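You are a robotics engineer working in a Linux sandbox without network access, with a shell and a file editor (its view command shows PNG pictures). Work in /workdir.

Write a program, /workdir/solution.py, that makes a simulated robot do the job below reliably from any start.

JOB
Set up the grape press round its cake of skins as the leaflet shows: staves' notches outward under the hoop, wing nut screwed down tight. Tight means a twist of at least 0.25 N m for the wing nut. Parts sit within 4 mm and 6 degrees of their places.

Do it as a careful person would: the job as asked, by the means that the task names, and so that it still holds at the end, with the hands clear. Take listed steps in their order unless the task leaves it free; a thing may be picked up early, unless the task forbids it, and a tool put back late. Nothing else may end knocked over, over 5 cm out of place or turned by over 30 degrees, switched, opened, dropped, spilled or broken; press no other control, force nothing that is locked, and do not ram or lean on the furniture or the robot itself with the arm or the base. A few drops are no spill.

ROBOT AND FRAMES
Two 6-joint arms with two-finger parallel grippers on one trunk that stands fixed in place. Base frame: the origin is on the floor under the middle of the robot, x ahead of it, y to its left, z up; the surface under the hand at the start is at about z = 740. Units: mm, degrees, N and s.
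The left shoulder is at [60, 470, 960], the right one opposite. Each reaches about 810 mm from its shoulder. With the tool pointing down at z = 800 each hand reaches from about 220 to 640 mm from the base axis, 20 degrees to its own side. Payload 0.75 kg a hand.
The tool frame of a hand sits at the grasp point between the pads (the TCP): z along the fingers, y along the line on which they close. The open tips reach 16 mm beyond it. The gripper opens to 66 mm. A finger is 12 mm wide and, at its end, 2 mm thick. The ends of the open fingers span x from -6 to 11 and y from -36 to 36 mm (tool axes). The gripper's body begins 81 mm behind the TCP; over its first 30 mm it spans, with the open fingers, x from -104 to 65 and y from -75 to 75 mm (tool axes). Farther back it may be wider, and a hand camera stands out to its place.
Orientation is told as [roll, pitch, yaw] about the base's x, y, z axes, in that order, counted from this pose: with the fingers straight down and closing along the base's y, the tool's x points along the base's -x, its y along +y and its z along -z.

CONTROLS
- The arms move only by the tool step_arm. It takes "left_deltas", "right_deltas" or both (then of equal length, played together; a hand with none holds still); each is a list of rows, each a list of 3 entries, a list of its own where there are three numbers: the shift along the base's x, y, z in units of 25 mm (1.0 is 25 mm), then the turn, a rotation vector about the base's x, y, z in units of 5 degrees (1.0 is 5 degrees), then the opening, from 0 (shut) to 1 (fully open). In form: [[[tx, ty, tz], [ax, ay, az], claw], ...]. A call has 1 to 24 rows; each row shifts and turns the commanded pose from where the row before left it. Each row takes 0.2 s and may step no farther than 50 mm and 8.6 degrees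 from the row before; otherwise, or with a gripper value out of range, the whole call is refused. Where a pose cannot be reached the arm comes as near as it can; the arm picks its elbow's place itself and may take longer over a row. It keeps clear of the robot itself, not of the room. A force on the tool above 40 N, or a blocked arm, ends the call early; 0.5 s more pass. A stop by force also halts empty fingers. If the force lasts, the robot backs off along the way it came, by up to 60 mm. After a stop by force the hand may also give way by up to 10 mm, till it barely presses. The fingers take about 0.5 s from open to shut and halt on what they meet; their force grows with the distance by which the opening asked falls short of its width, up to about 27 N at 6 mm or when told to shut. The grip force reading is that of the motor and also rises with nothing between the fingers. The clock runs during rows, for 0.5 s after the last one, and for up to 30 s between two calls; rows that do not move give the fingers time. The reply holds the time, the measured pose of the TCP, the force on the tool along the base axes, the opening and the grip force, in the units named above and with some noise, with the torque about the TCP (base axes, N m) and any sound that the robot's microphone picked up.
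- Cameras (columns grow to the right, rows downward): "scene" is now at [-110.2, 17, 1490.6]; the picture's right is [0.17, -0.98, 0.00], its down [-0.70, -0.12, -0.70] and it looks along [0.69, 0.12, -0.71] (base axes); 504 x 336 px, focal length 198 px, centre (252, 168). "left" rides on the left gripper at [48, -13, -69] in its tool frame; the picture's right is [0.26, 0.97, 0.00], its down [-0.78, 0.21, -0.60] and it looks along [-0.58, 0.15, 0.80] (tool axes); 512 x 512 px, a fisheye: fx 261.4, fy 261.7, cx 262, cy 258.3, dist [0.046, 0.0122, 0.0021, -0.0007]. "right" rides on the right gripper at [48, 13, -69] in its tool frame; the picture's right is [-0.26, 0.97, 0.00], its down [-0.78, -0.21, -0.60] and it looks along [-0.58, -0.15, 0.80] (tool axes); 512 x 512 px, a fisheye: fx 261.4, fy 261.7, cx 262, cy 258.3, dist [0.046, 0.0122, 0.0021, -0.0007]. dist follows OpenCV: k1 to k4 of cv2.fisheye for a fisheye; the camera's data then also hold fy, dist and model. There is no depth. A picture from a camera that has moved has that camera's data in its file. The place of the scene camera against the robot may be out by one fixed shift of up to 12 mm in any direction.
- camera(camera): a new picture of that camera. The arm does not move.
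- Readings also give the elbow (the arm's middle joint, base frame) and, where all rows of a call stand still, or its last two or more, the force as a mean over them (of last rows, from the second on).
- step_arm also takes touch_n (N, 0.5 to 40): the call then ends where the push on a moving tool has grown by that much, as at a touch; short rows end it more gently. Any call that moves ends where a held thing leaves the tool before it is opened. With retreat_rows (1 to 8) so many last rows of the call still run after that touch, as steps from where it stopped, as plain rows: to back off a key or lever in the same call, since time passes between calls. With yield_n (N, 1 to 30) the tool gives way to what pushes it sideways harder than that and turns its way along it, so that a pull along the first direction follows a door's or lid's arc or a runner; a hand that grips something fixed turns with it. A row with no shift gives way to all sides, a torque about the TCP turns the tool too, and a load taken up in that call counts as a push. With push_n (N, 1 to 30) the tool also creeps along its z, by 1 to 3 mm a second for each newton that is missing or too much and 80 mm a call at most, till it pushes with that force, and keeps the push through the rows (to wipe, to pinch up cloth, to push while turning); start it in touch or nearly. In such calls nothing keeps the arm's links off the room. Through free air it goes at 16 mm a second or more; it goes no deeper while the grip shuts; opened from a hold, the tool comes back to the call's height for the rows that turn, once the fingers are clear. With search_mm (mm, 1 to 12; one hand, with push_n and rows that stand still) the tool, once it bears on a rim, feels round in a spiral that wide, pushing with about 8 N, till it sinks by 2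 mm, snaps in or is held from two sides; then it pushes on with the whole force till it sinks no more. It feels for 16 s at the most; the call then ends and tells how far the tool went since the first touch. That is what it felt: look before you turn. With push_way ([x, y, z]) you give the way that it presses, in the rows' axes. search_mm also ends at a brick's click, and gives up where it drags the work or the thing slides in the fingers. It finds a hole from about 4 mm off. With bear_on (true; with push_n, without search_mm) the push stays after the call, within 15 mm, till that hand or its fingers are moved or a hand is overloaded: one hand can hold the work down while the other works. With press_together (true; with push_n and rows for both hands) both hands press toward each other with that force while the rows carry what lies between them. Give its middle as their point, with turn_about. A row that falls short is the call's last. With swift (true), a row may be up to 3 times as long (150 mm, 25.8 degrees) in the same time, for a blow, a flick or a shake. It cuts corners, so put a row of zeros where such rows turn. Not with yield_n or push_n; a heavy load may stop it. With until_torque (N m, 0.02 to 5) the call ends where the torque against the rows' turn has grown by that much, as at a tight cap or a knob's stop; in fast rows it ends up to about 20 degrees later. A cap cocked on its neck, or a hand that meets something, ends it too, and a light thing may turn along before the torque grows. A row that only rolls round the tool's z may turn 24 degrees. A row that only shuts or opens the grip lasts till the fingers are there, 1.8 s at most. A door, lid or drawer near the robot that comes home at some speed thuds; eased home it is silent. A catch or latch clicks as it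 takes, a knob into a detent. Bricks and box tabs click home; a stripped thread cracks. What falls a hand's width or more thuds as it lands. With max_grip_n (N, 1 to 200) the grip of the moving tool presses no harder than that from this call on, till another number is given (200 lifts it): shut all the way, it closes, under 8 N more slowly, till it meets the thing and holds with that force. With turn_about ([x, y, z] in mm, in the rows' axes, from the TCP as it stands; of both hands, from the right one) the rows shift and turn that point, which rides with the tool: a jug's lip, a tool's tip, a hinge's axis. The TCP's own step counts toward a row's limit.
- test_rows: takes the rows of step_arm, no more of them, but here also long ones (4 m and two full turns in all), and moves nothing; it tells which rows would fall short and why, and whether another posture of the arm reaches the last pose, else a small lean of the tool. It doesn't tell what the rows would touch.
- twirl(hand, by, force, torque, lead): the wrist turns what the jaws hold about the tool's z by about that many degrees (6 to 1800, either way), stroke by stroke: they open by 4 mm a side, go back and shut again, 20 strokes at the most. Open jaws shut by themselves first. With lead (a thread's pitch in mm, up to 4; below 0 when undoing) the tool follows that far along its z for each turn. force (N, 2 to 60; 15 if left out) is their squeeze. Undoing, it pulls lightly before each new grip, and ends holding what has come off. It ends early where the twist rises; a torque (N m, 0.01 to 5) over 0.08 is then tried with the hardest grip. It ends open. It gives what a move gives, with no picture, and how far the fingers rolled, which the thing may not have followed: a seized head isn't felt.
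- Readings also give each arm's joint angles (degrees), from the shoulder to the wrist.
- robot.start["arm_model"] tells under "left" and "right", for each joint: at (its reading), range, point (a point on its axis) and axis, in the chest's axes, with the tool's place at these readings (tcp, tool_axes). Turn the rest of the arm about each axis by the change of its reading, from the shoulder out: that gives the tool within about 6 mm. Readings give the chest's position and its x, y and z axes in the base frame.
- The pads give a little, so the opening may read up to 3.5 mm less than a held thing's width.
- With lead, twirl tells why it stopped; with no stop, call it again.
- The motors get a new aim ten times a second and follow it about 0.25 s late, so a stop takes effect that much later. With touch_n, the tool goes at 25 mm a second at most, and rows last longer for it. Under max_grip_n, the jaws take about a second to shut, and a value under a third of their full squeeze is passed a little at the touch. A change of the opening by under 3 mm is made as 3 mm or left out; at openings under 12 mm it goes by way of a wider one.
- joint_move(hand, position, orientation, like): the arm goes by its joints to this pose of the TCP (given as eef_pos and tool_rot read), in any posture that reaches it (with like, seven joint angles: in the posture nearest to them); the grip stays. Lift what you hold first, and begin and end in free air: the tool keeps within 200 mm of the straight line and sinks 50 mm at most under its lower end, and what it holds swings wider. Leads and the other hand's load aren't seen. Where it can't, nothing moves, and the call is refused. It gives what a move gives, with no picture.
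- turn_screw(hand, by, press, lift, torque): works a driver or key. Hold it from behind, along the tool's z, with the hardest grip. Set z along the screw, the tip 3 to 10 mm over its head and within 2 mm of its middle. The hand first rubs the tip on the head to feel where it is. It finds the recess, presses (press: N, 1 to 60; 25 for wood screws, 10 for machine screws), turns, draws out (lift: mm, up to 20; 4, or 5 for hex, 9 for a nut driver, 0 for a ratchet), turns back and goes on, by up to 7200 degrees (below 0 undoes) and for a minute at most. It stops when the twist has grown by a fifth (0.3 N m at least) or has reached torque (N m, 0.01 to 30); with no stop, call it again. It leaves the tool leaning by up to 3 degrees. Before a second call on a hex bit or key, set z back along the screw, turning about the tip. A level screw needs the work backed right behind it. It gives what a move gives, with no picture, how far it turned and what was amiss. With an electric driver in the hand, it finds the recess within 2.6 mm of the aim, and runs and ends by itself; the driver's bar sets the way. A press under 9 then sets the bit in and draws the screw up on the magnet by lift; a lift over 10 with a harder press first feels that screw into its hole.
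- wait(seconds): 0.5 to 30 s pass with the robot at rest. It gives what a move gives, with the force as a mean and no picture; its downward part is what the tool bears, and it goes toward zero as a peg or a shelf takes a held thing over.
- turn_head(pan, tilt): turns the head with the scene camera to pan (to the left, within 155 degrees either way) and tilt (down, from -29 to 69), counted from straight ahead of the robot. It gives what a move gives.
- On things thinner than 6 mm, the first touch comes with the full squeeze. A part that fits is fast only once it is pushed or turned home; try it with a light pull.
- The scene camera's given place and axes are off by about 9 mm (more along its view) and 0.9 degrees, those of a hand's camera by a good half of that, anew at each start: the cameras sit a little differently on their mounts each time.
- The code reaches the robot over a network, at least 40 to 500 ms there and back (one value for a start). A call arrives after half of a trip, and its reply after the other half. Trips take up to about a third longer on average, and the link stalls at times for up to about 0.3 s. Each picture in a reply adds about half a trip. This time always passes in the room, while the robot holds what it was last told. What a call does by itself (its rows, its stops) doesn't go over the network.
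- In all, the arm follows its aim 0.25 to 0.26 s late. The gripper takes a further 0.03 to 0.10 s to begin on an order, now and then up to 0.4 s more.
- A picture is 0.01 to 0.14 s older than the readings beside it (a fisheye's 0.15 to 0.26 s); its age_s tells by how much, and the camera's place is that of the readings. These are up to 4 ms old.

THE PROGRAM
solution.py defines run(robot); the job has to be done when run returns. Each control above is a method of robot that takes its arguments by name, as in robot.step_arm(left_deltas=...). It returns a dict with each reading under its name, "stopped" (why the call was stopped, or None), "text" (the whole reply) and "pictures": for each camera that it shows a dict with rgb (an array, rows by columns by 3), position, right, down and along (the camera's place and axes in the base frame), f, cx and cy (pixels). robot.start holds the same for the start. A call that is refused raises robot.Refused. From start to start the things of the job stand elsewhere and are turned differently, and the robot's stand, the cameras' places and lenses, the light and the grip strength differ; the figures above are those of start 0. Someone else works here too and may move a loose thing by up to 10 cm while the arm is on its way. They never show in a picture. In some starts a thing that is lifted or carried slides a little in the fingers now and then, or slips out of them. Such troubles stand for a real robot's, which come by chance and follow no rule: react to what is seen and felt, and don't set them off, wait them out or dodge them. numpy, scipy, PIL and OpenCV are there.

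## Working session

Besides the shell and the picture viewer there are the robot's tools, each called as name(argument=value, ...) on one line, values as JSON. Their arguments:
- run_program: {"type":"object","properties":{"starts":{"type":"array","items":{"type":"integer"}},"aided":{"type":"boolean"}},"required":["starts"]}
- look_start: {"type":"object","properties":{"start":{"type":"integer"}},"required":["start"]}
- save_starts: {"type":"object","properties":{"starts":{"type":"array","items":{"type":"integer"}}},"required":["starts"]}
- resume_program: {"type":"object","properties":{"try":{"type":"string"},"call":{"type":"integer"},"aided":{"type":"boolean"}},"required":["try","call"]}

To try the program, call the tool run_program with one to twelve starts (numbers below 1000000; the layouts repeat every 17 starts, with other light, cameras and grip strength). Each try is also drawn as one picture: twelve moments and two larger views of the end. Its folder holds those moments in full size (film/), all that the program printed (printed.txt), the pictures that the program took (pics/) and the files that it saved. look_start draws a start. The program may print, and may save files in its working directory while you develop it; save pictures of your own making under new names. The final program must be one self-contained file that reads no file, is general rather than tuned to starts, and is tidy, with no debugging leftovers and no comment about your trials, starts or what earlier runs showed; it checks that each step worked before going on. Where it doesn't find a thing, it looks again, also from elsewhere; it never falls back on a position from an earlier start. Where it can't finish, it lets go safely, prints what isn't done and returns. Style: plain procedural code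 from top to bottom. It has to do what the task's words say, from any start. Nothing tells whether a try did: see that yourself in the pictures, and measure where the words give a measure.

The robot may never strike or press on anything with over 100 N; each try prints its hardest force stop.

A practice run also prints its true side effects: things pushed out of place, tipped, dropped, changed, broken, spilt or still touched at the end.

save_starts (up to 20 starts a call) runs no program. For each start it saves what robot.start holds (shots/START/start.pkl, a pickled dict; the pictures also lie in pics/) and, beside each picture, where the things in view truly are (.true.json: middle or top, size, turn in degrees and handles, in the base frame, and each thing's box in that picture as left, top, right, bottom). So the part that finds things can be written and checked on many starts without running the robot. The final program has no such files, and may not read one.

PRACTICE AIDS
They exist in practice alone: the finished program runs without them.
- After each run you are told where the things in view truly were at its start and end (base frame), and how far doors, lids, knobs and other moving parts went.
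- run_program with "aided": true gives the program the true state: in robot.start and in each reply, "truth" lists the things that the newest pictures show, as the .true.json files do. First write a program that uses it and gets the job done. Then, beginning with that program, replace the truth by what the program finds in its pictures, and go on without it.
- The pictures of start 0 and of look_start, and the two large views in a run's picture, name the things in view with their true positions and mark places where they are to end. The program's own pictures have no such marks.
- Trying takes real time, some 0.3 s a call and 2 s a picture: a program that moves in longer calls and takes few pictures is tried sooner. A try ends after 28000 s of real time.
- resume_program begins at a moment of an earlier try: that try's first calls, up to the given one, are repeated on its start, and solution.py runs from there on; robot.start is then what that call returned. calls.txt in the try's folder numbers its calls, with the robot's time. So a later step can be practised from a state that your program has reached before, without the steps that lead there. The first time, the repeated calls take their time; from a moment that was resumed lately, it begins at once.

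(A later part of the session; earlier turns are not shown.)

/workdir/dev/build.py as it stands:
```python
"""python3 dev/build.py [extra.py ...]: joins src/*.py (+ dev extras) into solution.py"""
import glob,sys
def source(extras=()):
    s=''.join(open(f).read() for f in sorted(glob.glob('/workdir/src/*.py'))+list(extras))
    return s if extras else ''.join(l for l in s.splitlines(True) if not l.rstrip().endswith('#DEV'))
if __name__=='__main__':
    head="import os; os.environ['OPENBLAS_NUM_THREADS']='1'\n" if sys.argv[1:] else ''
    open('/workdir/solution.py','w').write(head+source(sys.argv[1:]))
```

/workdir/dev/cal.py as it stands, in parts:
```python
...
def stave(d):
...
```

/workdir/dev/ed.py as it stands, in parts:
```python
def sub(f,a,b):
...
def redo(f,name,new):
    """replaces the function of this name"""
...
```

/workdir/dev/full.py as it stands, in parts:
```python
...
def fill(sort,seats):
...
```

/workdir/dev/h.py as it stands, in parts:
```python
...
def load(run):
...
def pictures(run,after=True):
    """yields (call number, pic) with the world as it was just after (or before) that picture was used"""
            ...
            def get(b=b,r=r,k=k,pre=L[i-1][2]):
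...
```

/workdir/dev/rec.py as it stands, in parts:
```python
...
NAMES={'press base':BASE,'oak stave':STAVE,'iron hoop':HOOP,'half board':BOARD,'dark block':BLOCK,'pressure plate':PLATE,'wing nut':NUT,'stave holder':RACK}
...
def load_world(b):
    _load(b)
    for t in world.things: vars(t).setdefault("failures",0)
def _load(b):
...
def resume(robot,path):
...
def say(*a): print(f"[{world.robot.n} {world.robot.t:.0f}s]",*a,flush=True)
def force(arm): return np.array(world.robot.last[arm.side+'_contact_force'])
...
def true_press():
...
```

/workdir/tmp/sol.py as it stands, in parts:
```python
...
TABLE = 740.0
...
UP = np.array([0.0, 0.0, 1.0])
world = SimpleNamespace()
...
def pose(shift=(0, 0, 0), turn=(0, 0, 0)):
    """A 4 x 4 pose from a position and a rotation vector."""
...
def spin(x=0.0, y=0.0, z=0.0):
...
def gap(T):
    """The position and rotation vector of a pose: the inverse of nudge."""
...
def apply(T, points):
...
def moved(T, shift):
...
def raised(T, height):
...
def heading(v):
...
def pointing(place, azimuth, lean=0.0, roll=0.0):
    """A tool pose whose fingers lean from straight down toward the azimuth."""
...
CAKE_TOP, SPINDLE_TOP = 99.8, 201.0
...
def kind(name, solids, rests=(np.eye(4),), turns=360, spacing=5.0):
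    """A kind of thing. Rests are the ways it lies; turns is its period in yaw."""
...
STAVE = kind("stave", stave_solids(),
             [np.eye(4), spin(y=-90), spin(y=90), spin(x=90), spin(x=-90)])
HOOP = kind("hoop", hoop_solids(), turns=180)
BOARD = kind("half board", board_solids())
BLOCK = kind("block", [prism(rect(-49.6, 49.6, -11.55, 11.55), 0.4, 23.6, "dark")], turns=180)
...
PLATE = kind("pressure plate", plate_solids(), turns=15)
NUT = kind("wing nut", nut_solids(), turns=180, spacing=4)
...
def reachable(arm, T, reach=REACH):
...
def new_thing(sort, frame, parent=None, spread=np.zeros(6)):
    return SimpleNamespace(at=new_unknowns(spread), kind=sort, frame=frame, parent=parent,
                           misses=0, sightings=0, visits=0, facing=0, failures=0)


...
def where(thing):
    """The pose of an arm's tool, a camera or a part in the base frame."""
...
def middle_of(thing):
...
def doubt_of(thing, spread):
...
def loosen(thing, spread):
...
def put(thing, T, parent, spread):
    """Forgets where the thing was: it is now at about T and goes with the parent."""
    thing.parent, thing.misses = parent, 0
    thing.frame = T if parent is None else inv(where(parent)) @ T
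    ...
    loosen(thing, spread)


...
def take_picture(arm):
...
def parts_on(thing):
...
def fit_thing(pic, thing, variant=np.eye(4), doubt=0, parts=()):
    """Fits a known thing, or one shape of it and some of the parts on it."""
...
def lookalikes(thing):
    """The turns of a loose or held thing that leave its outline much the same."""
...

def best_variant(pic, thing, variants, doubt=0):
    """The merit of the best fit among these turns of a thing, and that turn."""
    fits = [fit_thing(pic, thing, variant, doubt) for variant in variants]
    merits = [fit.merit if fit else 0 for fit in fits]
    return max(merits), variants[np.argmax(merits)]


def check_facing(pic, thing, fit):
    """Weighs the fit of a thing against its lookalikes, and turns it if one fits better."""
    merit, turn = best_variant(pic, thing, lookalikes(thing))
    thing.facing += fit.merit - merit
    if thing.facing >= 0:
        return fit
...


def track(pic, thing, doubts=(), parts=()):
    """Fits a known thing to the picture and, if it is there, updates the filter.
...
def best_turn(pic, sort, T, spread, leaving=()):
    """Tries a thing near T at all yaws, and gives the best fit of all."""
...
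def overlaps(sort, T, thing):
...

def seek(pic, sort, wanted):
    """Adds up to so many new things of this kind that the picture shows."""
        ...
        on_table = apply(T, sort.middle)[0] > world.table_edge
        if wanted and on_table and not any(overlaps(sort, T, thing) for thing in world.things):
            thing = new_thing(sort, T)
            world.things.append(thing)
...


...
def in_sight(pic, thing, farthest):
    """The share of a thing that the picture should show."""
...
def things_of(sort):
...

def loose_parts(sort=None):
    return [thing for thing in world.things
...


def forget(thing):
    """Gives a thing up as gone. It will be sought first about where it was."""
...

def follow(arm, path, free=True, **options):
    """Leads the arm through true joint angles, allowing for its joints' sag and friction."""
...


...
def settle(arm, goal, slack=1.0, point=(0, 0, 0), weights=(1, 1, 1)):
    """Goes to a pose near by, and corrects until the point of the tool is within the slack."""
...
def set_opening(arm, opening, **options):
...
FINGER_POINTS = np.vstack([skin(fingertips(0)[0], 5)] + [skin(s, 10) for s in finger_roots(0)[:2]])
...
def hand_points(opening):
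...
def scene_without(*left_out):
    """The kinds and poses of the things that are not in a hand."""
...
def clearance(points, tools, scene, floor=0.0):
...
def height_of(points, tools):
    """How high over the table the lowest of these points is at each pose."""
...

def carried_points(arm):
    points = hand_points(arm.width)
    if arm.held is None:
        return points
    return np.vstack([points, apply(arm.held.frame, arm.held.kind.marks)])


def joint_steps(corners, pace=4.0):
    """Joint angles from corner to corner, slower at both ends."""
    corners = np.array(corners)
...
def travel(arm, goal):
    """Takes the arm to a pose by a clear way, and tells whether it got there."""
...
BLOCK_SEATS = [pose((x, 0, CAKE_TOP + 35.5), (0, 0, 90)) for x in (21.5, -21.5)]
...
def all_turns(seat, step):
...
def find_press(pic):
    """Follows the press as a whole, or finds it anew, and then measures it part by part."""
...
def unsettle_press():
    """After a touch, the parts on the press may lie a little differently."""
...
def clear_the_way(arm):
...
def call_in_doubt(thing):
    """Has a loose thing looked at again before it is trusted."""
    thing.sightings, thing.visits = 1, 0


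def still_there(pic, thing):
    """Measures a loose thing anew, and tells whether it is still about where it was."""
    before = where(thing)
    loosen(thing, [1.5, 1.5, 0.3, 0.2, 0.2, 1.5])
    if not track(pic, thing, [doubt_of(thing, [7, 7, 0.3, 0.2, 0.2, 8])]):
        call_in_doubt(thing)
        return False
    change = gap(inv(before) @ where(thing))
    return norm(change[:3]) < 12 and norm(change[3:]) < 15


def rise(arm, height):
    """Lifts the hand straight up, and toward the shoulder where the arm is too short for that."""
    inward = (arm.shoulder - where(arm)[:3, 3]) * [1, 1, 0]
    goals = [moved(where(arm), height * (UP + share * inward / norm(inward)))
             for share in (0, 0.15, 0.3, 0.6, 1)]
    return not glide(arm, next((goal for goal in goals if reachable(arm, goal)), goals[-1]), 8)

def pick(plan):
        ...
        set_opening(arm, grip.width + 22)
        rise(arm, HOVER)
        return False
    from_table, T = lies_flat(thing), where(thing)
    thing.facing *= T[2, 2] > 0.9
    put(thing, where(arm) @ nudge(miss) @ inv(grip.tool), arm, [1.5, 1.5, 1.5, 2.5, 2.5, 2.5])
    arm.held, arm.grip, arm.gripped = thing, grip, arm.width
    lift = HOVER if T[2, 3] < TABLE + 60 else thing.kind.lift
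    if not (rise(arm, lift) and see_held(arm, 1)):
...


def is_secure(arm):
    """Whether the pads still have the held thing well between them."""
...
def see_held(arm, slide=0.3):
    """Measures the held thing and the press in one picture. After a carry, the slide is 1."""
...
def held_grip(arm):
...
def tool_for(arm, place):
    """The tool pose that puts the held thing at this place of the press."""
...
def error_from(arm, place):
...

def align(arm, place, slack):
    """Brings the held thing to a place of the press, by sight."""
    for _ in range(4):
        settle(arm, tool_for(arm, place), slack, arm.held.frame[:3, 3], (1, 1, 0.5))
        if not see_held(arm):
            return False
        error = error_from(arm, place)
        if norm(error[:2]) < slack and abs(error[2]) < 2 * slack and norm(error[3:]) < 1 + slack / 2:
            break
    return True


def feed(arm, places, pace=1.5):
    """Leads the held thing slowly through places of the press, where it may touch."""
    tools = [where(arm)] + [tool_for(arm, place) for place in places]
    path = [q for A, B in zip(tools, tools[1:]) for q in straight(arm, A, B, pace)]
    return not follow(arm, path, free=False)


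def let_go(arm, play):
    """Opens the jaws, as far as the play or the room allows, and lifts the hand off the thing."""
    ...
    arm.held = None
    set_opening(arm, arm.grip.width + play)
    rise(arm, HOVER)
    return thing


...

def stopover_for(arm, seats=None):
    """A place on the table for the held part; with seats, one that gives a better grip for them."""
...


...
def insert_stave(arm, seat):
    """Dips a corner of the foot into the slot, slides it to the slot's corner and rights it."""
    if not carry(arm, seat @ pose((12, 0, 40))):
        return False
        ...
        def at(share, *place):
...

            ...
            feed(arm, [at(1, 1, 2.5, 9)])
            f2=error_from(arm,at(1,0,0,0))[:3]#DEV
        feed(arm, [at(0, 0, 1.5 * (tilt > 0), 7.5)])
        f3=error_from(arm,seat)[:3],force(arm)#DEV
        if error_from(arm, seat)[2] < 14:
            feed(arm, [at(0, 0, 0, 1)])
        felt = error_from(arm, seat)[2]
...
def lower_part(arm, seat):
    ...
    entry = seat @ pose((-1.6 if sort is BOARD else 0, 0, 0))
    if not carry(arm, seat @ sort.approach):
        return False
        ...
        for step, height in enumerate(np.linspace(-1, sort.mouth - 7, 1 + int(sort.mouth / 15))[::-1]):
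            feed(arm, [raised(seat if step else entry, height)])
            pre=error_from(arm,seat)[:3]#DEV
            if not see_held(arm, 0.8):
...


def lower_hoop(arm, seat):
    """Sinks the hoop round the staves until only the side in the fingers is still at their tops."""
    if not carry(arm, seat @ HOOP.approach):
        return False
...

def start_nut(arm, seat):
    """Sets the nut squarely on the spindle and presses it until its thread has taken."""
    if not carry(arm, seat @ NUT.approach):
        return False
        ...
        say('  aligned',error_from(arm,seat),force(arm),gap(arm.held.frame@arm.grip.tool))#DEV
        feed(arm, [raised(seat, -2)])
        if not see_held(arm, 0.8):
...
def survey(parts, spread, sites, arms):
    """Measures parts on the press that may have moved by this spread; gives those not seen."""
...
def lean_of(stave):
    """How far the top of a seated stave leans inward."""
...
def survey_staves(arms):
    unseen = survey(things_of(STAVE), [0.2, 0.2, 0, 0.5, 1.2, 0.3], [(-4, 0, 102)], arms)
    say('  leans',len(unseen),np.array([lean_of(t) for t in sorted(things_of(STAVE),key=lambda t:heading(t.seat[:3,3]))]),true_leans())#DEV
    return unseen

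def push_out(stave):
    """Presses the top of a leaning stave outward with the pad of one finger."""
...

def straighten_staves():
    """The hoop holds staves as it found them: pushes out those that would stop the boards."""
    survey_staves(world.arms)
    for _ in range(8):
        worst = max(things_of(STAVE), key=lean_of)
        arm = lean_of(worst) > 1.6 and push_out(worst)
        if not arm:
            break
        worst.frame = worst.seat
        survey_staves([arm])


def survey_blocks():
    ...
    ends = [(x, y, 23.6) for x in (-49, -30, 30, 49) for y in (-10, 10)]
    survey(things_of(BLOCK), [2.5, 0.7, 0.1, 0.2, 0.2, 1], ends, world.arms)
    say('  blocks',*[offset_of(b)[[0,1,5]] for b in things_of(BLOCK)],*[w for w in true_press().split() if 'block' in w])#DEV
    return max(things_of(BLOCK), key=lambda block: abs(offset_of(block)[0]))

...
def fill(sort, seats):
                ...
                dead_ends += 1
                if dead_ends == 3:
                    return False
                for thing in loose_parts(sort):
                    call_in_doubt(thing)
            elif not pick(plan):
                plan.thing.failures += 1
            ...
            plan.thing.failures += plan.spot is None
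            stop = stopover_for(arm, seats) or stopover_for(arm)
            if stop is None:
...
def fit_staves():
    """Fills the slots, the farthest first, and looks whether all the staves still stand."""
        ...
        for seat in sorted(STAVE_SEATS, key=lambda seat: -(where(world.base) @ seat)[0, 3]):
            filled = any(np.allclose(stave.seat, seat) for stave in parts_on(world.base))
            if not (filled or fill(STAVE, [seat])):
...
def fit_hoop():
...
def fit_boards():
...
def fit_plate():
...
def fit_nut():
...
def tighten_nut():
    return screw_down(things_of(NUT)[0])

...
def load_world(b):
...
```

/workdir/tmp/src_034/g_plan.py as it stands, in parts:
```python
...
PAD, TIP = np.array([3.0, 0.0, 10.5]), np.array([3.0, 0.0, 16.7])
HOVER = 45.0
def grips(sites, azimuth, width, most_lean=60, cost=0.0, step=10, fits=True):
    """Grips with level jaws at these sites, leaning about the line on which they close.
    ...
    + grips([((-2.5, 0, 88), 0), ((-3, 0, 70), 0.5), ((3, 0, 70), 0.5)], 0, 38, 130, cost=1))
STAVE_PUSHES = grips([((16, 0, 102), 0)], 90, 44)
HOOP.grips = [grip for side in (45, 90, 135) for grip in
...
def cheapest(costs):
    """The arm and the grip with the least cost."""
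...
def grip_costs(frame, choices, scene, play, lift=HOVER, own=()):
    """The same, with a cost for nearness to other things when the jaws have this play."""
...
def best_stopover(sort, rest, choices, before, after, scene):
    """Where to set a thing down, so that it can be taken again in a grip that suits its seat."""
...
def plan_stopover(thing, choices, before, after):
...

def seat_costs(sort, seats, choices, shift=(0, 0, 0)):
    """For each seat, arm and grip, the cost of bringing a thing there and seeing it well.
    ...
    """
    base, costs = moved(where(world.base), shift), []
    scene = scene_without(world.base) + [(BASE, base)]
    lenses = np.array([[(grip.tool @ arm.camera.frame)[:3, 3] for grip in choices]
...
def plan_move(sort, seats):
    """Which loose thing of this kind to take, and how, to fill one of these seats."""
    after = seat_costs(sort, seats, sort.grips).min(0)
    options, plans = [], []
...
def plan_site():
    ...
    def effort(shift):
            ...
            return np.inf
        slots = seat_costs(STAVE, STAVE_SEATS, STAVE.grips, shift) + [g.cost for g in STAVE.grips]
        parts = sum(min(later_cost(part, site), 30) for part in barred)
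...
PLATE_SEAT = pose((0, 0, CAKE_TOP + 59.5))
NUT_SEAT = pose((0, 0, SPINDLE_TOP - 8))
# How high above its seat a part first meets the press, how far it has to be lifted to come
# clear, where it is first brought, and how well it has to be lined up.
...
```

```bash
cd /workdir; awk -F'[][ ]' '$2>=660 && $2<=900' runs/034_start63/out.txt | cut -c1-190 | grep -v -E "lower|aligned"; cd dev; python3 lg.py 034:63 862 874 | cut -c1-120; cat pn.py; python3 lg.py 034:63 544 574 | grep cam | tr '\n' ' '
```

```text
[661 1490s]   fed [-0.4  0.8  1.2 -0.3  0.1 -0.1]
[662 1490s]   sunk 6.1 [0. 1. 0.] [-0.4  0.7  1.  -0.3  0.3 -0.2] [-3.8 -3.6 -2.5] [ 0.4 -0.7 -0.4 -1.   0.6  0.5]
[665 1495s]   seated? [-0.4 -0.2  1.3 -0.   0.4  0.1] ('true-base', array([  0.,   0., 115.]), 82.0, 0, 'est', array([  0.2,  -0.4, 116.3]))
[675 1526s]   leans 0 [ 0.1  0.7  0.8  0.4  0.4 -0.1 -0.3  3.9] 0.4/0 0.5/0 0.4/0 -0.5/0 -0.4/0 -0.5/0 0.2/0 2.5/2
[685 1543s]   pushed [ 0.5 -1.1 -0.   0.1 -0.2  0. ] [ 4.8  5.  -2. ]
[690 1553s]   leans 0 [-0.1  0.2  0.6  0.7  1.1 -0.3 -0.9  1. ] 0.4/0 0.5/0 0.4/0 0.5/1 0.4/1 -0.5/0 -0.4/0 1.5/0
[690 1553s] checkpoint board0
[690 1553s] half board right 14 lean 40.0 turn 0 cost 6.2  [ 531.9 -337.7  759.3]
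[705 1573s]   pick True 12.9 [-1.3 -0.4 -0.5 -0.4  0.2  1. ]
[723 1606s]   seated? [-3.  -2.4 -0.3 -0.8  0.2 -0.5] ('true-base', array([  4.,  26., 120.]), 81.0, 0, 'est', array([  5.6,  24. , 118.6]))
[723 1606s]   not seen in seat
[726 1613s]   seated? [-2.2 -1.1 -0.3 -0.6  0.2 -0.8] ('true-base', array([  4.,  26., 120.]), 81.0, 0, 'est', array([  4.4,  25. , 118.6]))
[726 1613s] checkpoint board1
[726 1613s] half board right 14 lean 20.0 turn 0 cost 4.9  [ 553.  -198.   759.3]
[740 1632s]   pick True 12.9 [-0.4 -0.2 -0.4 -0.3 -0.  -0.4]
[755 1655s]   seated? [-0.3 -0.5 -0.2  0.5  0.1  0. ] ('true-base', array([ -5., -26., 120.]), -98.0, 0, 'est', array([ -4.1, -26.8, 118.8]))
[755 1655s] checkpoint block0
[755 1655s] block right 24 lean 30.0 turn 15 cost 5.4  [ 639.5 -539.8  752.8]
[773 1681s]   pick True 23.0 [-0.1 -1.   1.5 -0.2 -1.1 -2.1]
[787 1705s]   seated? [-0.6  0.4  0.3  0.2  0.5 -1.8] ('true-base', array([ 22.,  -3., 148.]), -99.0, 0, 'est', array([ 21.7,  -2.2, 147.6]))
[787 1705s] checkpoint block1
[787 1705s] block right 24 lean 40.0 turn -15 cost 8.7  [ 731.4 -360.1  752.4]
[801 1726s]   pick True 23.0 [-2.1  0.3 -0.5  0.5  1.   1. ]
[814 1747s]   seated? [-0.3 -0.6  2.4  0.   0.7 -0.1] ('true-base', array([-20.,   5., 148.]), -98.0, 0, 'est', array([-20.9,   2.4, 149.7]))
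[825 1779s]   blocks [-0.2 -0.  -1.6] [ 2.5 -0.3  0.3] block(-20.5,2.2,148,0,0) block(22.1,1.1,148,-1,0)
[839 1806s]   shoved left 2.6 5.5 2.1 2.0 [-2.   2.4 -0.2]
[850 1833s]   blocks [-0.4 -0.4 -1.9] [ 0.4  0.  -0.4] block(-20.2,0.2,148,0,0) block(22.1,1.1,148,-1,0)
[850 1833s] checkpoint plate0
[850 1833s] pressure plate right 34 lean 30.0 turn 75 cost 2.2  [ 384.3 -442.7  750.2]
[866 1858s]   pick True 33.0 [-0.1 -0.1 -0.5  0.2 -0.  -0.4]
[890 1897s]   seated? [ 0.3  0.4 -0.3 -0.5 -0.5  1.2] ('true-base', array([ -1.,   0., 170.]), -6.0, 0, 'est', array([ -0.4,   0.5, 169. ]))
862 r 2 o56 w 55.9 [378.8, -440.4, 765.5] [-2.9, 0.8, 2.4]   
863 r 3 o0 w 33.0 [379.2, -440.7, 765.2] [-2.1, 1.0, 1.2]   
864 r 3 o0 w 33.0 [379.2, -440.7, 765.2] [-2.6, 1.2, 1.2]   
865 r 7 o0 w 33.0 [381.2, -441.9, 810.4] [0.2, 0.0, -5.9]   
866 cam r
867 r 24 o0 w 33.0 [477.0, -59.8, 965.0] [-3.9, -4.4, -3.7]   
868 r 4 o0 w 33.0 [489.1, -52.5, 962.3] [-1.2, -10.0, -2.5]   
869 cam r
870 r 5 o0 w 33.0 [427.8, 10.2, 973.0] [4.9, 6.0, -2.0]   
871 r 5 o0 w 33.0 [466.7, -31.2, 972.6] [2.8, 4.7, -3.3]   
872 r 2 o0 w 33.0 [459.0, -22.3, 974.4] [-3.6, -2.7, -2.3]   
873 r 2 o0 w 33.0 [461.0, -23.0, 975.0] [-4.6, -4.5, -3.0]   
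874 r 2 o0 w 33.0 [462.1, -22.9, 976.1] [-3.9, -5.0, -3.3]   
"""pn.py half cols size run:start,n,n ...: chosen pictures with the estimates"""
from h import *
a=sys.argv;z,c,size=map(int,a[1:4]);ims=[]
for spec in a[4:]:
    run,*ns=spec.split(',')
    for n,get in pictures(run):
        if str(n) in ns:
            pic=get();h=pic.arm.held
            im=drawn(pic,None,size,None if z==256 else (pixel(pic,apply(inv(where(pic.camera)),apply(where(h),(0,0,30)) if h and h.kind is STAVE else middle_of(h) if h else apply(where(pic.arm),PAD))),z));cv2.putText(im,f'{run} {n}',(3,14),0,.5,(255,255,0));ims.append(im)
sheet(ims,min(c,len(ims)))
549 cam r 552 cam r 555 cam r 558 cam r 561 cam r 564 cam r 570 cam l 574 cam l 
```

```bash
cd /workdir/dev; cat > ../tmp/t5.py <<'E'
import sys; sys.path.insert(0,'/workdir/dev')
from h import *
from collections import defaultdict
R=defaultdict(list)
H={'stave':66,'hoop':218,'half board':149.8,'block':217.3,'pressure plate':217.3,'wing nut':218}
for s in (51,52,53,57,60,61,62,63,64,66):
    L=load(f'034:{s}');far=None
    for i,(name,k,r) in enumerate(L):
        if name=='camera' and i+1<len(L) and L[i+1][2]:
            load_world(L[i+1][2])
            a=[a for a in world.arms if a.held is not None]
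            if not a: far=None;continue
            a=a[0];T=inv(where(world.base))@where(a.held);r_=norm(T[:2,3])
            if r_>110: far=True
            elif far:
                far=False;nom={'stave':73.2,'half board':22.8,'block':21.5}.get(a.held.kind.name,0)
                R[a.held.kind.name].append((round(T[2,3]-H[a.held.kind.name]),round(r_-nom)))
for k,v in R.items(): print(k,v)
E
python3 ../tmp/t5.py 2>&1 | cut -c1-900
```

```text
stave [(-7, 2), (0, -3), (-2, 4), (5, -4), (3, -3), (2, 8), (5, 1), (3, 6), (5, -1), (-14, -1), (-2, 2), (-8, 1), (-1, 0), (-4, -1), (-2, 0), (0, 0), (-2, 6), (-3, -1), (-2, 3), (-1, -2), (-5, -1), (0, 1), (0, 4), (3, -1), (-2, 2), (-8, 6), (-3, -5), (-7, -1), (0, 1), (0, -2), (1, -1), (0, -4), (-1, -1), (3, -5), (0, -2), (-2, 3), (-4, 0), (3, 2), (-8, -2), (-2, -2), (3, 3), (1, -3), (3, 1), (-2, 4), (0, 3), (0, 1), (-4, 1), (3, 1), (-10, 0), (-10, 8), (0, 0), (-5, -7), (0, 3), (-1, 4), (3, -4), (3, -1), (2, -3), (2, 0), (-11, -4), (2, 5), (-5, 1), (2, 4), (-6, 2), (1, -1), (2, 0), (-4, -2), (8, 1), (-6, -2), (-1, 1), (4, -6), (2, -3), (-4, 1), (4, -1), (0, 0), (6, -1), (4, -2), (-3, 0), (1, -5), (1, -1), (3, -1), (-3, 2), (-4, -4), (3, 2), (-4, 0)]
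hoop [(-11, 5), (-14, 3), (-13, 4), (-2, 5), (-24, 1), (-11, 6), (-6, 3), (-9, 5), (-12, 1), (-9, 3)]
half board [(0, -2), (-1, -1), (-3, -2), (2, -1), (1, -4), (-2, -1), (0, -1), (2, 0), (-4, -3), (-3, 2), (0, -1), (2, -1), (-16, -1), (-16, -2), (2, -4), (-3, -6), (-1, 1), (0, -2), (-4, -2), (0, -1), (-1, 1), (-2, 3), (-1, 0), (-7, 2)]
block [(-4, 3), (-7, -4), (-9, 1), (-5, -2), (-1, 1), (-11, 3), (-3, 2), (-4, 1), (-5, 3), (3, -3), (-7, -2), (3, -1), (1, 0), (-8, -1), (-4, -3), (5, 1), (1, 3), (-2, -1), (-9, -1), (-1, -2)]
pressure plate [(-12, 5), (-5, 2), (-2, 5), (-4, 6), (-16, 3), (-16, 8), (0, 3), (-10, 1), (-20, 41), (-6, 3), (-12, 5)]
wing nut [(-2, 3), (-5, 2), (-3, 1), (-1, 2), (-1, 3), (-4, 2), (-7, 3), (-1, 3), (-4, 3), (1, 4), (-3, 3)]
```

```bash
cd /workdir/dev; cat > e35.py <<'E'
from ed import *
# seated parts
sub('d','def loose_parts(sort=None):','''def seated(sort):
    return [part for part in parts_on(world.base) if part.kind is sort]


def loose_parts(sort=None):''')
sub('j','unseen = survey(things_of(STAVE),','unseen = survey(seated(STAVE),')
sub('j','sorted(things_of(STAVE),key','sorted(seated(STAVE),key')
sub('j','survey(things_of(BLOCK), [2.5','survey(seated(BLOCK), [2.5')
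sub('j','for b in things_of(BLOCK)]','for b in seated(BLOCK)]')
sub('j','return max(things_of(BLOCK), key','return max(seated(BLOCK), key')
sub('z','things_of(NUT)[0]','seated(NUT)[0]')
sub('z','for stave in parts_on(world.base))','for stave in seated(STAVE))')

# facing and elusive things
redo('d','best_variant','''
def best_variant(pic, thing, variants, doubt=0):
    """The best fit among these turns of a thing, and that turn."""
    fits = [fit_thing(pic, thing, variant, doubt) for variant in variants]
    best = np.argmax([fit.merit if fit else -np.inf for fit in fits])
    return fits[best], variants[best]
''')
sub('d','''    merit, turn = best_variant(pic, thing, lookalikes(thing))
    thing.facing += fit.merit - merit
''','''    rival, turn = best_variant(pic, thing, lookalikes(thing))
    if rival and (thing.parent or max(fit.edges, rival.edges) > 0.5):
        thing.facing += fit.merit - rival.merit
''')
sub('c','facing=0, failures=0)','facing=0, failures=0, elusive=False)')
sub('c','thing.parent, thing.misses = parent, 0','thing.parent, thing.misses, thing.elusive = parent, 0, False')
redo('i','still_there','''
def still_there(pic, thing):
    """Measures a loose thing anew, and tells whether it is still about where it was.

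    One that was missed before, and has since been seen from elsewhere, is just hard to make out.
    """
    before = where(thing)
    loosen(thing, [1.5, 1.5, 0.3, 0.2, 0.2, 1.5])
    if track(pic, thing, [doubt_of(thing, [7, 7, 0.3, 0.2, 0.2, 8])]):
        change = gap(inv(before) @ where(thing))
        return norm(change[:3]) < 12 and norm(change[3:]) < 15
    if thing.elusive and thing.sightings > 1:
        return True
    call_in_doubt(thing)
    thing.elusive = True
    return False
''')
sub('i','    thing.sightings, thing.visits = 1, 0\n','    thing.sightings, thing.visits, thing.elusive = 1, 0, False\n')
sub('i','''        rise(arm, HOVER)
        return False
    from_table''','''        rise(arm, HOVER)
        call_in_doubt(thing)
        return False
    from_table''')

# approach, sag
sub('g',open('/workdir/src/g_plan.py').read().split('NUT_SEAT = pose((0, 0, SPINDLE_TOP - 8))\n')[1].split('\n\n\n')[0],
'''# How high above its seat a part first meets the press, how far above and outside the seat it is
# first brought, and how well it has to be lined up.
STAVE.lift, STAVE.aside, HOOP.short = 42, 12, 25
HOOP.mouth, HOOP.lift, HOOP.aside, HOOP.slack = 22, 134, 0, 1.5
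BOARD.mouth, BOARD.lift, BOARD.aside, BOARD.slack = 30, 58, 22, 1.0
BLOCK.mouth, BLOCK.lift, BLOCK.aside, BLOCK.slack = 6, 36, 16, 1.0
PLATE.mouth, PLATE.lift, PLATE.aside, PLATE.slack = 44, 80, 0, 0.8
NUT.mouth, NUT.lift, NUT.aside, NUT.slack = 8, 30, 0, 0.8''')
redo('i','carry','''
def carry(arm, seat):
    """Takes the held thing to the press, above its seat, and looks whether it is still held well."""
    sort = arm.held.kind
    outward = spin(z=heading(seat[:3, 3]))[:3, 0]
    place = moved(seat, sort.lift * UP + sort.aside * outward)
    return travel(arm, tool_for(arm, place)) and see_held(arm, 1) and is_secure(arm)
''')
sub('j','carry(arm, seat @ pose((12, 0, 40)))','carry(arm, seat)')
sub('j','carry(arm, seat @ sort.approach)','carry(arm, seat)')
sub('j','carry(arm, seat @ HOOP.approach)','carry(arm, seat)')
sub('j','carry(arm, seat @ NUT.approach)','carry(arm, seat)')
redo('f','carried_points','''
def carried_points(arm):
    """Points of the hand and of its load; for an iron load, also where it may sag to."""
    points = [hand_points(arm.width)]
    if arm.held is not None:
        for sag in (0, 15) if arm.held.kind in (HOOP, PLATE) else (0,):
            points.append(apply(inv(where(arm)) @ raised(where(arm.held), -sag), arm.held.kind.marks))
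    return np.vstack(points)
''')
sub('e','def follow(arm','''def note_load(arm):
    """A load taken up or let go changes how far the arm sags."""
    arm.lag_cov[:, 0, 0] += np.square([0, 0.4, 0.4, 0, 0.2, 0])


def follow(arm''')
sub('i','''    lift = HOVER if T[2, 3]''','''    note_load(arm)
    lift = HOVER if T[2, 3]''')
sub('i','''    set_opening(arm, arm.grip.width + play)
''','''    set_opening(arm, arm.grip.width + play)
    note_load(arm)
''')

# align, press down
redo('i','align','''
def align(arm, place, slack):
    """Brings the held thing to a place of the press by sight, and tells whether it is about there."""
    for _ in range(4):
        goal = tool_for(arm, place)
        room = clearance(hand_points(arm.width), goal[None], scene_without())
        if room < -1 or not reachable(arm, goal):
            say('  align: no room',room,reachable(arm,goal))#DEV
            return False
        settle(arm, goal, slack, arm.held.frame[:3, 3], (1, 1, 0.5))
        if not see_held(arm):
            return False
        error = error_from(arm, place)
        shift, turn = norm(error[:3] * [1, 1, 0.5]), norm(error[3:])
        if shift < slack and turn < 1 + slack / 2:
            break
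    if not(shift < slack + 2.5 and turn < 4): say('  align: off',error)#DEV
    return shift < slack + 2.5 and turn < 4
''')
sub('i','def let_go(arm','''def press_down(arm, place):
    """Lowers the held thing to a place. The arm is soft: if it stops short, it is sent deeper."""
    for deeper in (0, 4, 8):
        feed(arm, [raised(place, -deeper)])
        if error_from(arm, place)[2] < 3:
            break
    say('  deeper',deeper,force(arm)) if deeper else 0#DEV


def let_go(arm''')
sub('j','            feed(arm, [raised(seat if step else entry, height)])\n','''            place = raised(seat if step else entry, height)
            if step:
                press_down(arm, place)
            else:
                feed(arm, [place])
''')
sub('j','feed(arm, [raised(seat, -2)])','press_down(arm, raised(seat, -2))')
redo('i','stopover_for','''
def stopover_for(arm, seats=()):
    """A place on the table for the held part: if possible, one that gives a better grip for these
    seats; at worst, one where it is set down just as it hangs in the jaws."""
    part, grip = arm.held, [held_grip(arm)]
    before = np.array([[0 if other is arm else np.inf] for other in world.arms])
    anyhow = np.zeros((2, len(part.kind.grips)))
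    tool = pointing((0, 0, TABLE), 0, 15)
    hanging = raised(tool, -height_of(carried_points(arm), tool[None])[0] - TABLE) @ part.frame
    return (seats and plan_stopover(part, grip, before, seat_costs(part.kind, seats).min(0))
            or plan_stopover(part, grip, before, anyhow)
            or best_stopover(part.kind, hanging, grip, before, anyhow, scene_without(part)))
''')
sub('j','stopover_for(arm, seats) or stopover_for(arm)','stopover_for(arm, seats)')
sub('g','def seat_costs(sort, seats, choices, shift=(0, 0, 0)):','def seat_costs(sort, seats, choices=None, shift=(0, 0, 0)):')
sub('g','    base, costs = moved(where(world.base), shift), []\n','    base, choices, costs = moved(where(world.base), shift), choices or sort.grips, []\n')
sub('g','seat_costs(sort, seats, sort.grips)','seat_costs(sort, seats)')
sub('g','seat_costs(STAVE, STAVE_SEATS, STAVE.grips, shift) + [g.cost for g in STAVE.grips]','seat_costs(STAVE, STAVE_SEATS, shift=shift) + [grip.cost for grip in STAVE.grips]')

# pinch
sub('g','STAVE_PUSHES = grips([((16, 0, 102), 0)], 90, 44)','PINCHES = grips([((0, y, 93), abs(y) / 10) for y in (-14, 0, 14)], 90, 12, 50)')
redo('j','push_out','''
def pinch(stave):
    """Pinches a leaning stave to the hoop: if merely pushed, it would drag the hoop along."""
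    costs = grip_costs(where(world.base) @ stave.seat, PINCHES, scene_without(), 18)
    side, index = cheapest(costs + [grip.cost for grip in PINCHES])
    arm, grip = world.arms[side], PINCHES[index]

    def goal(height):
        return raised(where(world.base) @ stave.seat, height) @ grip.tool

    if costs.min() == np.inf or not clear_the_way(arm):
        return None
    set_opening(arm, grip.width + 18)
    if not travel(arm, goal(HOVER)):
        return None
    for height in (20, 0, 0):
        find_press(take_picture(arm))
        settle(arm, goal(height), 0.8, PAD)
    set_opening(arm, grip.width)
    say('  pinched',arm.side,round(costs.min(),1),arm.width,gap(inv(goal(0))@where(arm)),force(arm))#DEV
    set_opening(arm, grip.width + 18)
    unsettle_press()
    rise(arm, HOVER)
    return arm
''')
redo('j','straighten_staves','''
def straighten_staves():
    """The hoop holds staves as it found them: rights those that would stop the boards."""
    survey_staves(world.arms)
    for _ in range(6):
        worst = max(seated(STAVE), key=lean_of)
        arm = lean_of(worst) > 1.6 and pinch(worst)
        if not arm:
            break
        worst.frame = worst.seat
        survey_staves([arm])
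''')

# dead ends
sub('j','''                if dead_ends == 3:
                    return False
                for thing in loose_parts(sort):
                    call_in_doubt(thing)
''','''                if dead_ends == 4:
                    return False
                for thing in loose_parts(sort):
                    call_in_doubt(thing)
                for thing in loose_parts() if dead_ends > 1 else ():
                    forget(thing)
''')
sub('d','def seek(pic','''def mistaken(pic, sort, T, merit):
    """Whether what was taken for a lying stave fits better as a block, or the other way round."""
    if sort not in (STAVE, BLOCK) or (sort is STAVE and T[2, 2] > 0.9):
        return False
    other, rests = (BLOCK, BLOCK.rests) if sort is STAVE else (STAVE, STAVE.rests[1:])
    shifts = [(apply(T, sort.middle) - apply(rest, other.middle)) * [1, 1, 0] for rest in rests]
    fits = [best_turn(pic, other, moved(rest, shift + TABLE * UP), np.array([6, 6, 2, 0.7, 0.7, 8]))
            for rest, shift in zip(rests, shifts)]
    return any(fit.merit > merit for fit in fits if fit)


def seek(pic''')
sub('d','''        if wanted and on_table and not any(overlaps(sort, T, thing) for thing in world.things):
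''','''        free = not any(overlaps(sort, T, thing) for thing in world.things)
        if wanted and on_table and free and not mistaken(pic, sort, T, fit.merit):
''')
E
python3 e35.py && sed -i 's/for t in world.things: vars(t).setdefault("failures",0)/for t in world.things+[a.camera for a in world.arms]: vars(t).setdefault("failures",0);vars(t).setdefault("elusive",False)/' rec.py
cat > ../tmp/t6.py <<'E'
import sys; sys.path.insert(0,'/workdir/dev')
from h import *
# block vs lying stave merits, on true blocks and true lying staves
for run in sys.argv[1:]:
  out=[]
  for n,get in pictures(run):
    if n>60: break
    pic=get()
    for t in world.robot.truth or []:
        k=NAMES.get(t['name'])
        if k is BLOCK or (k is STAVE and t['tilt']>45):
            c=np.array(t['centre']);near=[a for a in world.things if norm((middle_of(a)-c)[:2])<30 and a.parent is None]
            if not near or norm(c-where(pic.camera)[:3,3])>500 or in_sight(pic,near[0],600)<.8: continue
            m=middle_of(near[0]);res=[]
            for o,rests in ((BLOCK,BLOCK.rests),(STAVE,STAVE.rests[1:])):
                fs=[best_turn(pic,o,moved(r,(m-apply(r,o.middle))*[1,1,0]+TABLE*UP),np.array([6,6,2,.7,.7,8]),near) for r in rests]
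                f=max(filter(None,fs),key=lambda f:f.merit,default=None);res.append(f'{f.merit:.0f}/{f.edges:.2f}' if f else '-')
            out.append(f"{n}{k.name[0]}({near[0].kind.name[0]}) {' '.join(res)};")
  print(run,*out)
E
python3 ../tmp/t6.py 034:63 034:59 034:61 034:67 2>&1 | cut -c1-700
```

```text
034:63 18b(s) 54/0.78 34/0.61; 36b(s) 94/0.85 53/0.54; 39b(s) 110/0.85 46/0.52; 39b(b) 73/0.79 13/0.40;
034:59 18b(b) 64/0.81 27/0.46; 22b(b) 34/0.82 15/0.48; 30b(b) 77/0.85 39/0.52; 30b(b) 67/0.80 28/0.45; 49b(b) 18/0.71 5/0.42; 51b(b) 10/0.66 6/0.48; 57b(b) 16/0.71 5/0.44; 60b(b) 18/0.72 8/0.43;
034:61 20b(b) 58/0.85 32/0.56; 22b(b) 30/0.81 9/0.48; 22b(b) 33/0.64 21/0.47; 40b(b) 32/0.75 9/0.41; 56b(b) 71/0.76 24/0.46;
034:67 19b(b) 63/0.82 18/0.39; 21b(b) 36/0.85 8/0.44; 21b(b) 36/0.81 10/0.44; 23b(b) 63/0.83 23/0.40;
```

```bash
cd /workdir/dev; cat > e36.py <<'E'
from ed import *
sub('i','''    hanging = raised(tool, -height_of(carried_points(arm), tool[None])[0] - TABLE) @ part.frame
''','''    points = np.vstack([FINGER_POINTS, apply(part.frame, part.kind.cloud)])
    hanging = raised(tool, 1 - apply(tool, points)[:, 2].min()) @ part.frame
''')
sub('i','tool = pointing((0, 0, TABLE), 0, 15)','tool = pointing((0, 0, 0), 0, 15)')
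sub('j','''            f2=error_from(arm,at(1,0,0,0))[:3]#DEV
''','''            f2=error_from(arm,at(1,0,0,0))[:3]#DEV
            if error_from(arm, at(1, 0, 0, 0))[2] > 10:
                feed(arm, [at(1, 2, 3, 13), at(1, 0, 5, 12.5), at(1, 1, 4, 7)])
                say('    walk',error_from(arm,at(1,0,0,0))[:3],force(arm))#DEV
''')
E
python3 e36.py; ls -t *.py | head -30 | tr '\n' ' '; cat build.py; grep -l "resume(" *.py | tail -3; ls ../runs/034_start62; grep checkpoint ../runs/034_start{62,64,53,51}/out.txt | cut -d/ -f3- | tr '\n' ' '
```

```text
e36.py rec.py e35.py an.py e7.py e6.py e5.py mock.py e4.py e3.py pl.py x5.py x4.py x3.py x2.py hs.py x1.py hb.py pn.py ent.py sm.py ev.py h.py full.py t6.py cal.py tp.py t5.py bt.py tn.py """python3 dev/build.py [extra.py ...]: joins src/*.py (+ dev extras) into solution.py"""
import glob,sys
def source(extras=()):
    s=''.join(open(f).read() for f in sorted(glob.glob('/workdir/src/*.py'))+list(extras))
    return s if extras else ''.join(l for l in s.splitlines(True) if not l.rstrip().endswith('#DEV'))
if __name__=='__main__':
    head="import os; os.environ['OPENBLAS_NUM_THREADS']='1'\n" if sys.argv[1:] else ''
    open('/workdir/solution.py','w').write(head+source(sys.argv[1:]))
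t4.py
t5.py
t6.py
calls.txt
ck_block0.pkl
ck_block1.pkl
ck_board0.pkl
ck_board1.pkl
ck_hoop0.pkl
ck_nut0.pkl
ck_plate0.pkl
ck_stave0.pkl
ck_stave1.pkl
ck_stave2.pkl
ck_stave3.pkl
ck_stave4.pkl
ck_stave5.pkl
ck_stave6.pkl
ck_stave7.pkl
film
film.png
log.pkl
out.txt
pics
printed.txt
solution.py
034_start62/out.txt:[89 229s] checkpoint stave0 034_start62/out.txt:[117 304s] checkpoint stave1 034_start62/out.txt:[160 381s] checkpoint stave2 034_start62/out.txt:[193 442s] checkpoint stave3 034_start62/out.txt:[220 488s] checkpoint stave4 034_start62/out.txt:[249 541s] checkpoint stave5 034_start62/out.txt:[283 600s] checkpoint stave6 034_start62/out.txt:[384 772s] checkpoint stave7 034_start62/out.txt:[424 849s] checkpoint hoop0 034_start62/out.txt:[616 1195s] checkpoint board0 034_start62/out.txt:[671 1278s] checkpoint board1 034_start62/out.txt:[700 1320s] checkpoint block0 034_start62/out.txt:[726 1362s] checkpoint block1 034_start62/out.txt:[814 1522s] checkpoint plate0 034_start62/out.txt:[852 1602s] checkpoint nut0 034_start64/out.txt:[50 146s] checkpoint stave0 034_start64/out.txt:[80 227s] checkpoint stave1 034_start64/out.txt:[132 320s] checkpoint stave2 034_start64/out.txt:[218 474s] checkpoint stave3 034_start64/out.txt:[253 531s] checkpoint stave4 034_start64/out.txt:[284 583s] checkpoint stave5 034_start64/out.txt:[351 708s] checkpoint stave6 034_start64/out.txt:[402 796s] checkpoint stave7 034_start64/out.txt:[475 941s] checkpoint hoop0 034_start64/out.txt:[568 1108s] checkpoint board0 034_start64/out.txt:[598 1160s] checkpoint board1 034_start64/out.txt:[633 1206s] checkpoint block0 034_start64/out.txt:[664 1250s] checkpoint block1 034_start64/out.txt:[770 1440s] checkpoint plate0 034_start64/out.txt:[820 1527s] checkpoint nut0 034_start53/out.txt:[40 130s] checkpoint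 stave0 034_start53/out.txt:[67 210s] checkpoint stave1 034_start53/out.txt:[97 270s] checkpoint stave2 034_start53/out.txt:[152 389s] checkpoint stave3 034_start53/out.txt:[183 451s] checkpoint stave4 034_start53/out.txt:[216 508s] checkpoint stave5 034_start53/out.txt:[329 707s] checkpoint stave6 034_start53/out.txt:[365 771s] checkpoint stave7 034_start53/out.txt:[516 1115s] checkpoint hoop0 034_start53/out.txt:[708 1484s] checkpoint board0 034_start53/out.txt:[741 1542s] checkpoint board1 034_start53/out.txt:[773 1590s] checkpoint block0 034_start53/out.txt:[805 1639s] checkpoint block1 034_start53/out.txt:[847 1722s] checkpoint plate0 034_start53/out.txt:[890 1812s] checkpoint nut0 034_start51/out.txt:[47 154s] checkpoint stave0 034_start51/out.txt:[103 288s] checkpoint stave1 034_start51/out.txt:[136 349s] checkpoint stave2 034_start51/out.txt:[191 463s] checkpoint stave3 034_start51/out.txt:[296 636s] checkpoint stave4 034_start51/out.txt:[329 694s] checkpoint stave5 034_start51/out.txt:[366 760s] checkpoint stave6 034_start51/out.txt:[412 839s] checkpoint stave7 034_start51/out.txt:[451 909s] checkpoint hoop0 034_start51/out.txt:[632 1199s] checkpoint board0 034_start51/out.txt:[999 1715s] checkpoint board1 034_start51/out.txt:[1032 1771s] checkpoint block0 034_start51/out.txt:[1061 1817s] checkpoint block1 034_start51/out.txt:[1220 2100s] checkpoint plate0 034_start51/out.txt:[1270 2190s] checkpoint nut0 
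```

```bash
cd /workdir; (timeout 550 python3 dev/mock.py 4 > tmp/mock4.txt 2>&1; tail -12 tmp/mock4.txt | cut -c1-200)
```

```text
[387 0s]   lower 18 [-0.  -0.1 18. ] [-0.  -0.1 18.  -0.   0.  -0. ] [ 0.2 -0.3  0.4]
[388 0s]   lower -1 [-0.  -0.1 -1. ] [-0.  -0.1 -1.  -0.   0.  -0. ] [ 0.2 -0.3  0.4]
[390 0s]   seated? [-0. -0. -0.  0.  0.  0.] None
[400 0s]   blocks [ 0.4  0.  -0. ] [ 0.5  0.  -0. ]
[400 0s] wing nut left 32.2 lean 45.0 turn 0 cost 6.0  [619. 194. 757.]
[414 0s]   aligned [-0.  0. 14.  0. -0.  0.] [0.2 0.2 0.1] [-0.3 -0.   0.3 -0.   0.  -0. ]
[415 0s]   pressed [ 0.  -0.1 -2.  -0.  -0.   0. ] [0.2 0.2 0.1] [-0.3 -0.   0.3 -0.   0.  -0. ]
[417 0s]   seated? [ 0. -0.  0.  0.  0. -0.] None
[531 0s]     twist 0.5 150.0 [ 0.2 -0.3  0.4]
[535 0s]   tight right 20 -0.1
[545 0s]   blocks [ 0.4  0.  -0. ] [ 0.5  0.  -0. ]
The press is set up.
```

```bash
cd /workdir; cat > dev/res.py <<'E'
import os,json
def run(robot):
    ck,steps=json.load(open('/workdir/dev/res.json'))[os.getcwd().split('start')[-1]]
    t0=time.time();so=sys.stdout;sys.stdout=open('out.txt','w')
    try:
        resume(robot,ck)
        for s in steps: say(s,eval(s))
    except Exception: traceback.print_exc(file=sys.stdout)
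    say(true_press());say('real',round(time.time()-t0));sys.stdout=so
    print(''.join(open('out.txt').readlines()[-3:])[-400:])
E
cat > dev/res.json <<'E'
{"62":["034_start62/ck_stave6.pkl",["fit_staves()","fit_hoop()","fit_boards()"]],
 "64":["034_start64/ck_stave1.pkl",["fit_staves()","fit_hoop()"]],
 "53":["034_start53/ck_stave5.pkl",["fit_staves()","fit_hoop()"]],
 "59":["034_start59/ck_block1.pkl",["fill(BLOCK, all_turns(BLOCK_SEATS[1], 180))","fit_plate()","fit_nut()"]]}
E
python3 dev/build.py dev/rec.py dev/full.py dev/res.py
```

```text
(no output)
```

resume_program(try="034_start62", call=283, aided=true)

```text
start 62: the program ran to its end; ended at 1221 s after 365 calls; force stops 0; side effects: none; picture: runs/035_start62/film.png
truly, at the start (base frame, mm): press base middle [435.0, -90.0, 840.0], turned -90.0 degrees; oak stave middle [414.0, 342.0, 791.0], turned 42.0 degrees; oak stave middle [247.0, 6.0, 791.0], turned -85.0 degrees; oak stave middle [269.0, -87.0, 791.0], turned 107.0 degrees; oak stave middle [254.0, 327.0, 791.0], turned -132.0 degrees; oak stave middle [583.0, 178.0, 791.0], turned -128.0 degrees; oak stave middle [514.0, 373.0, 791.0], turned 112.0 degrees; oak stave middle [292.0, -12.0, 791.0], turned 169.0 degrees; oak stave middle [579.0, -59.0, 791.0], turned 1.0 degrees; iron hoop middle [328.0, -322.0, 749.0], turned -85.0 degrees; half board middle [547.0, -271.0, 760.0], turned 79.0 degrees; dark block middle [462.0, -503.0, 752.0], turned -44.0 degrees; half board middle [533.0, -374.0, 760.0], turned -78.0 degrees; dark block middle [634.0, -515.0, 752.0], turned -128.0 degrees; pressure plate middle [342.0, -540.0, 750.0], turned -52.0 degrees; wing nut middle [500.0, 84.0, 757.0], turned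 81.0 degrees
truly, at the end (base frame, mm): press base middle [435.0, -90.0, 840.0], turned -90.0 degrees; oak stave middle [478.0, -47.0, 817.0], turned 46.0 degrees; oak stave middle [478.0, -133.0, 817.0], turned -45.0 degrees; oak stave middle [496.0, -90.0, 817.0], turned 1.0 degrees; oak stave middle [374.0, -90.0, 817.0], turned -180.0 degrees; oak stave middle [392.0, -134.0, 817.0], turned -135.0 degrees; oak stave middle [392.0, -47.0, 817.0], turned 135.0 degrees; oak stave middle [435.0, -29.0, 817.0], turned 90.0 degrees; oak stave middle [435.0, -151.0, 817.0], turned -90.0 degrees; iron hoop middle [434.0, -90.0, 855.0], turned 92.0 degrees; half board middle [434.0, -63.0, 860.0], turned 90.0 degrees; dark block middle [462.0, -503.0, 752.0], turned -44.0 degrees; half board middle [435.0, -117.0, 860.0], turned -90.0 degrees; dark block middle [634.0, -515.0, 752.0], turned -128.0 degrees; pressure plate middle [342.0, -540.0, 750.0], turned -52.0 degrees; wing nut middle [500.0, 84.0, 757.0], turned 81.0 degrees
[648 1221s] fit_boards() True
[648 1221s] base [435. -90.] -90.0 est[-0.6 -4.9] 61/0 61/0 61/0 61/0 62/0 61/0 61/0 61/0 hoop(-1.0,0.0,115,2,0) board(-1.0,27.0,120,0,0) board(0.0,-27.0,120,0,0)
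[648 1221s] real 555
```

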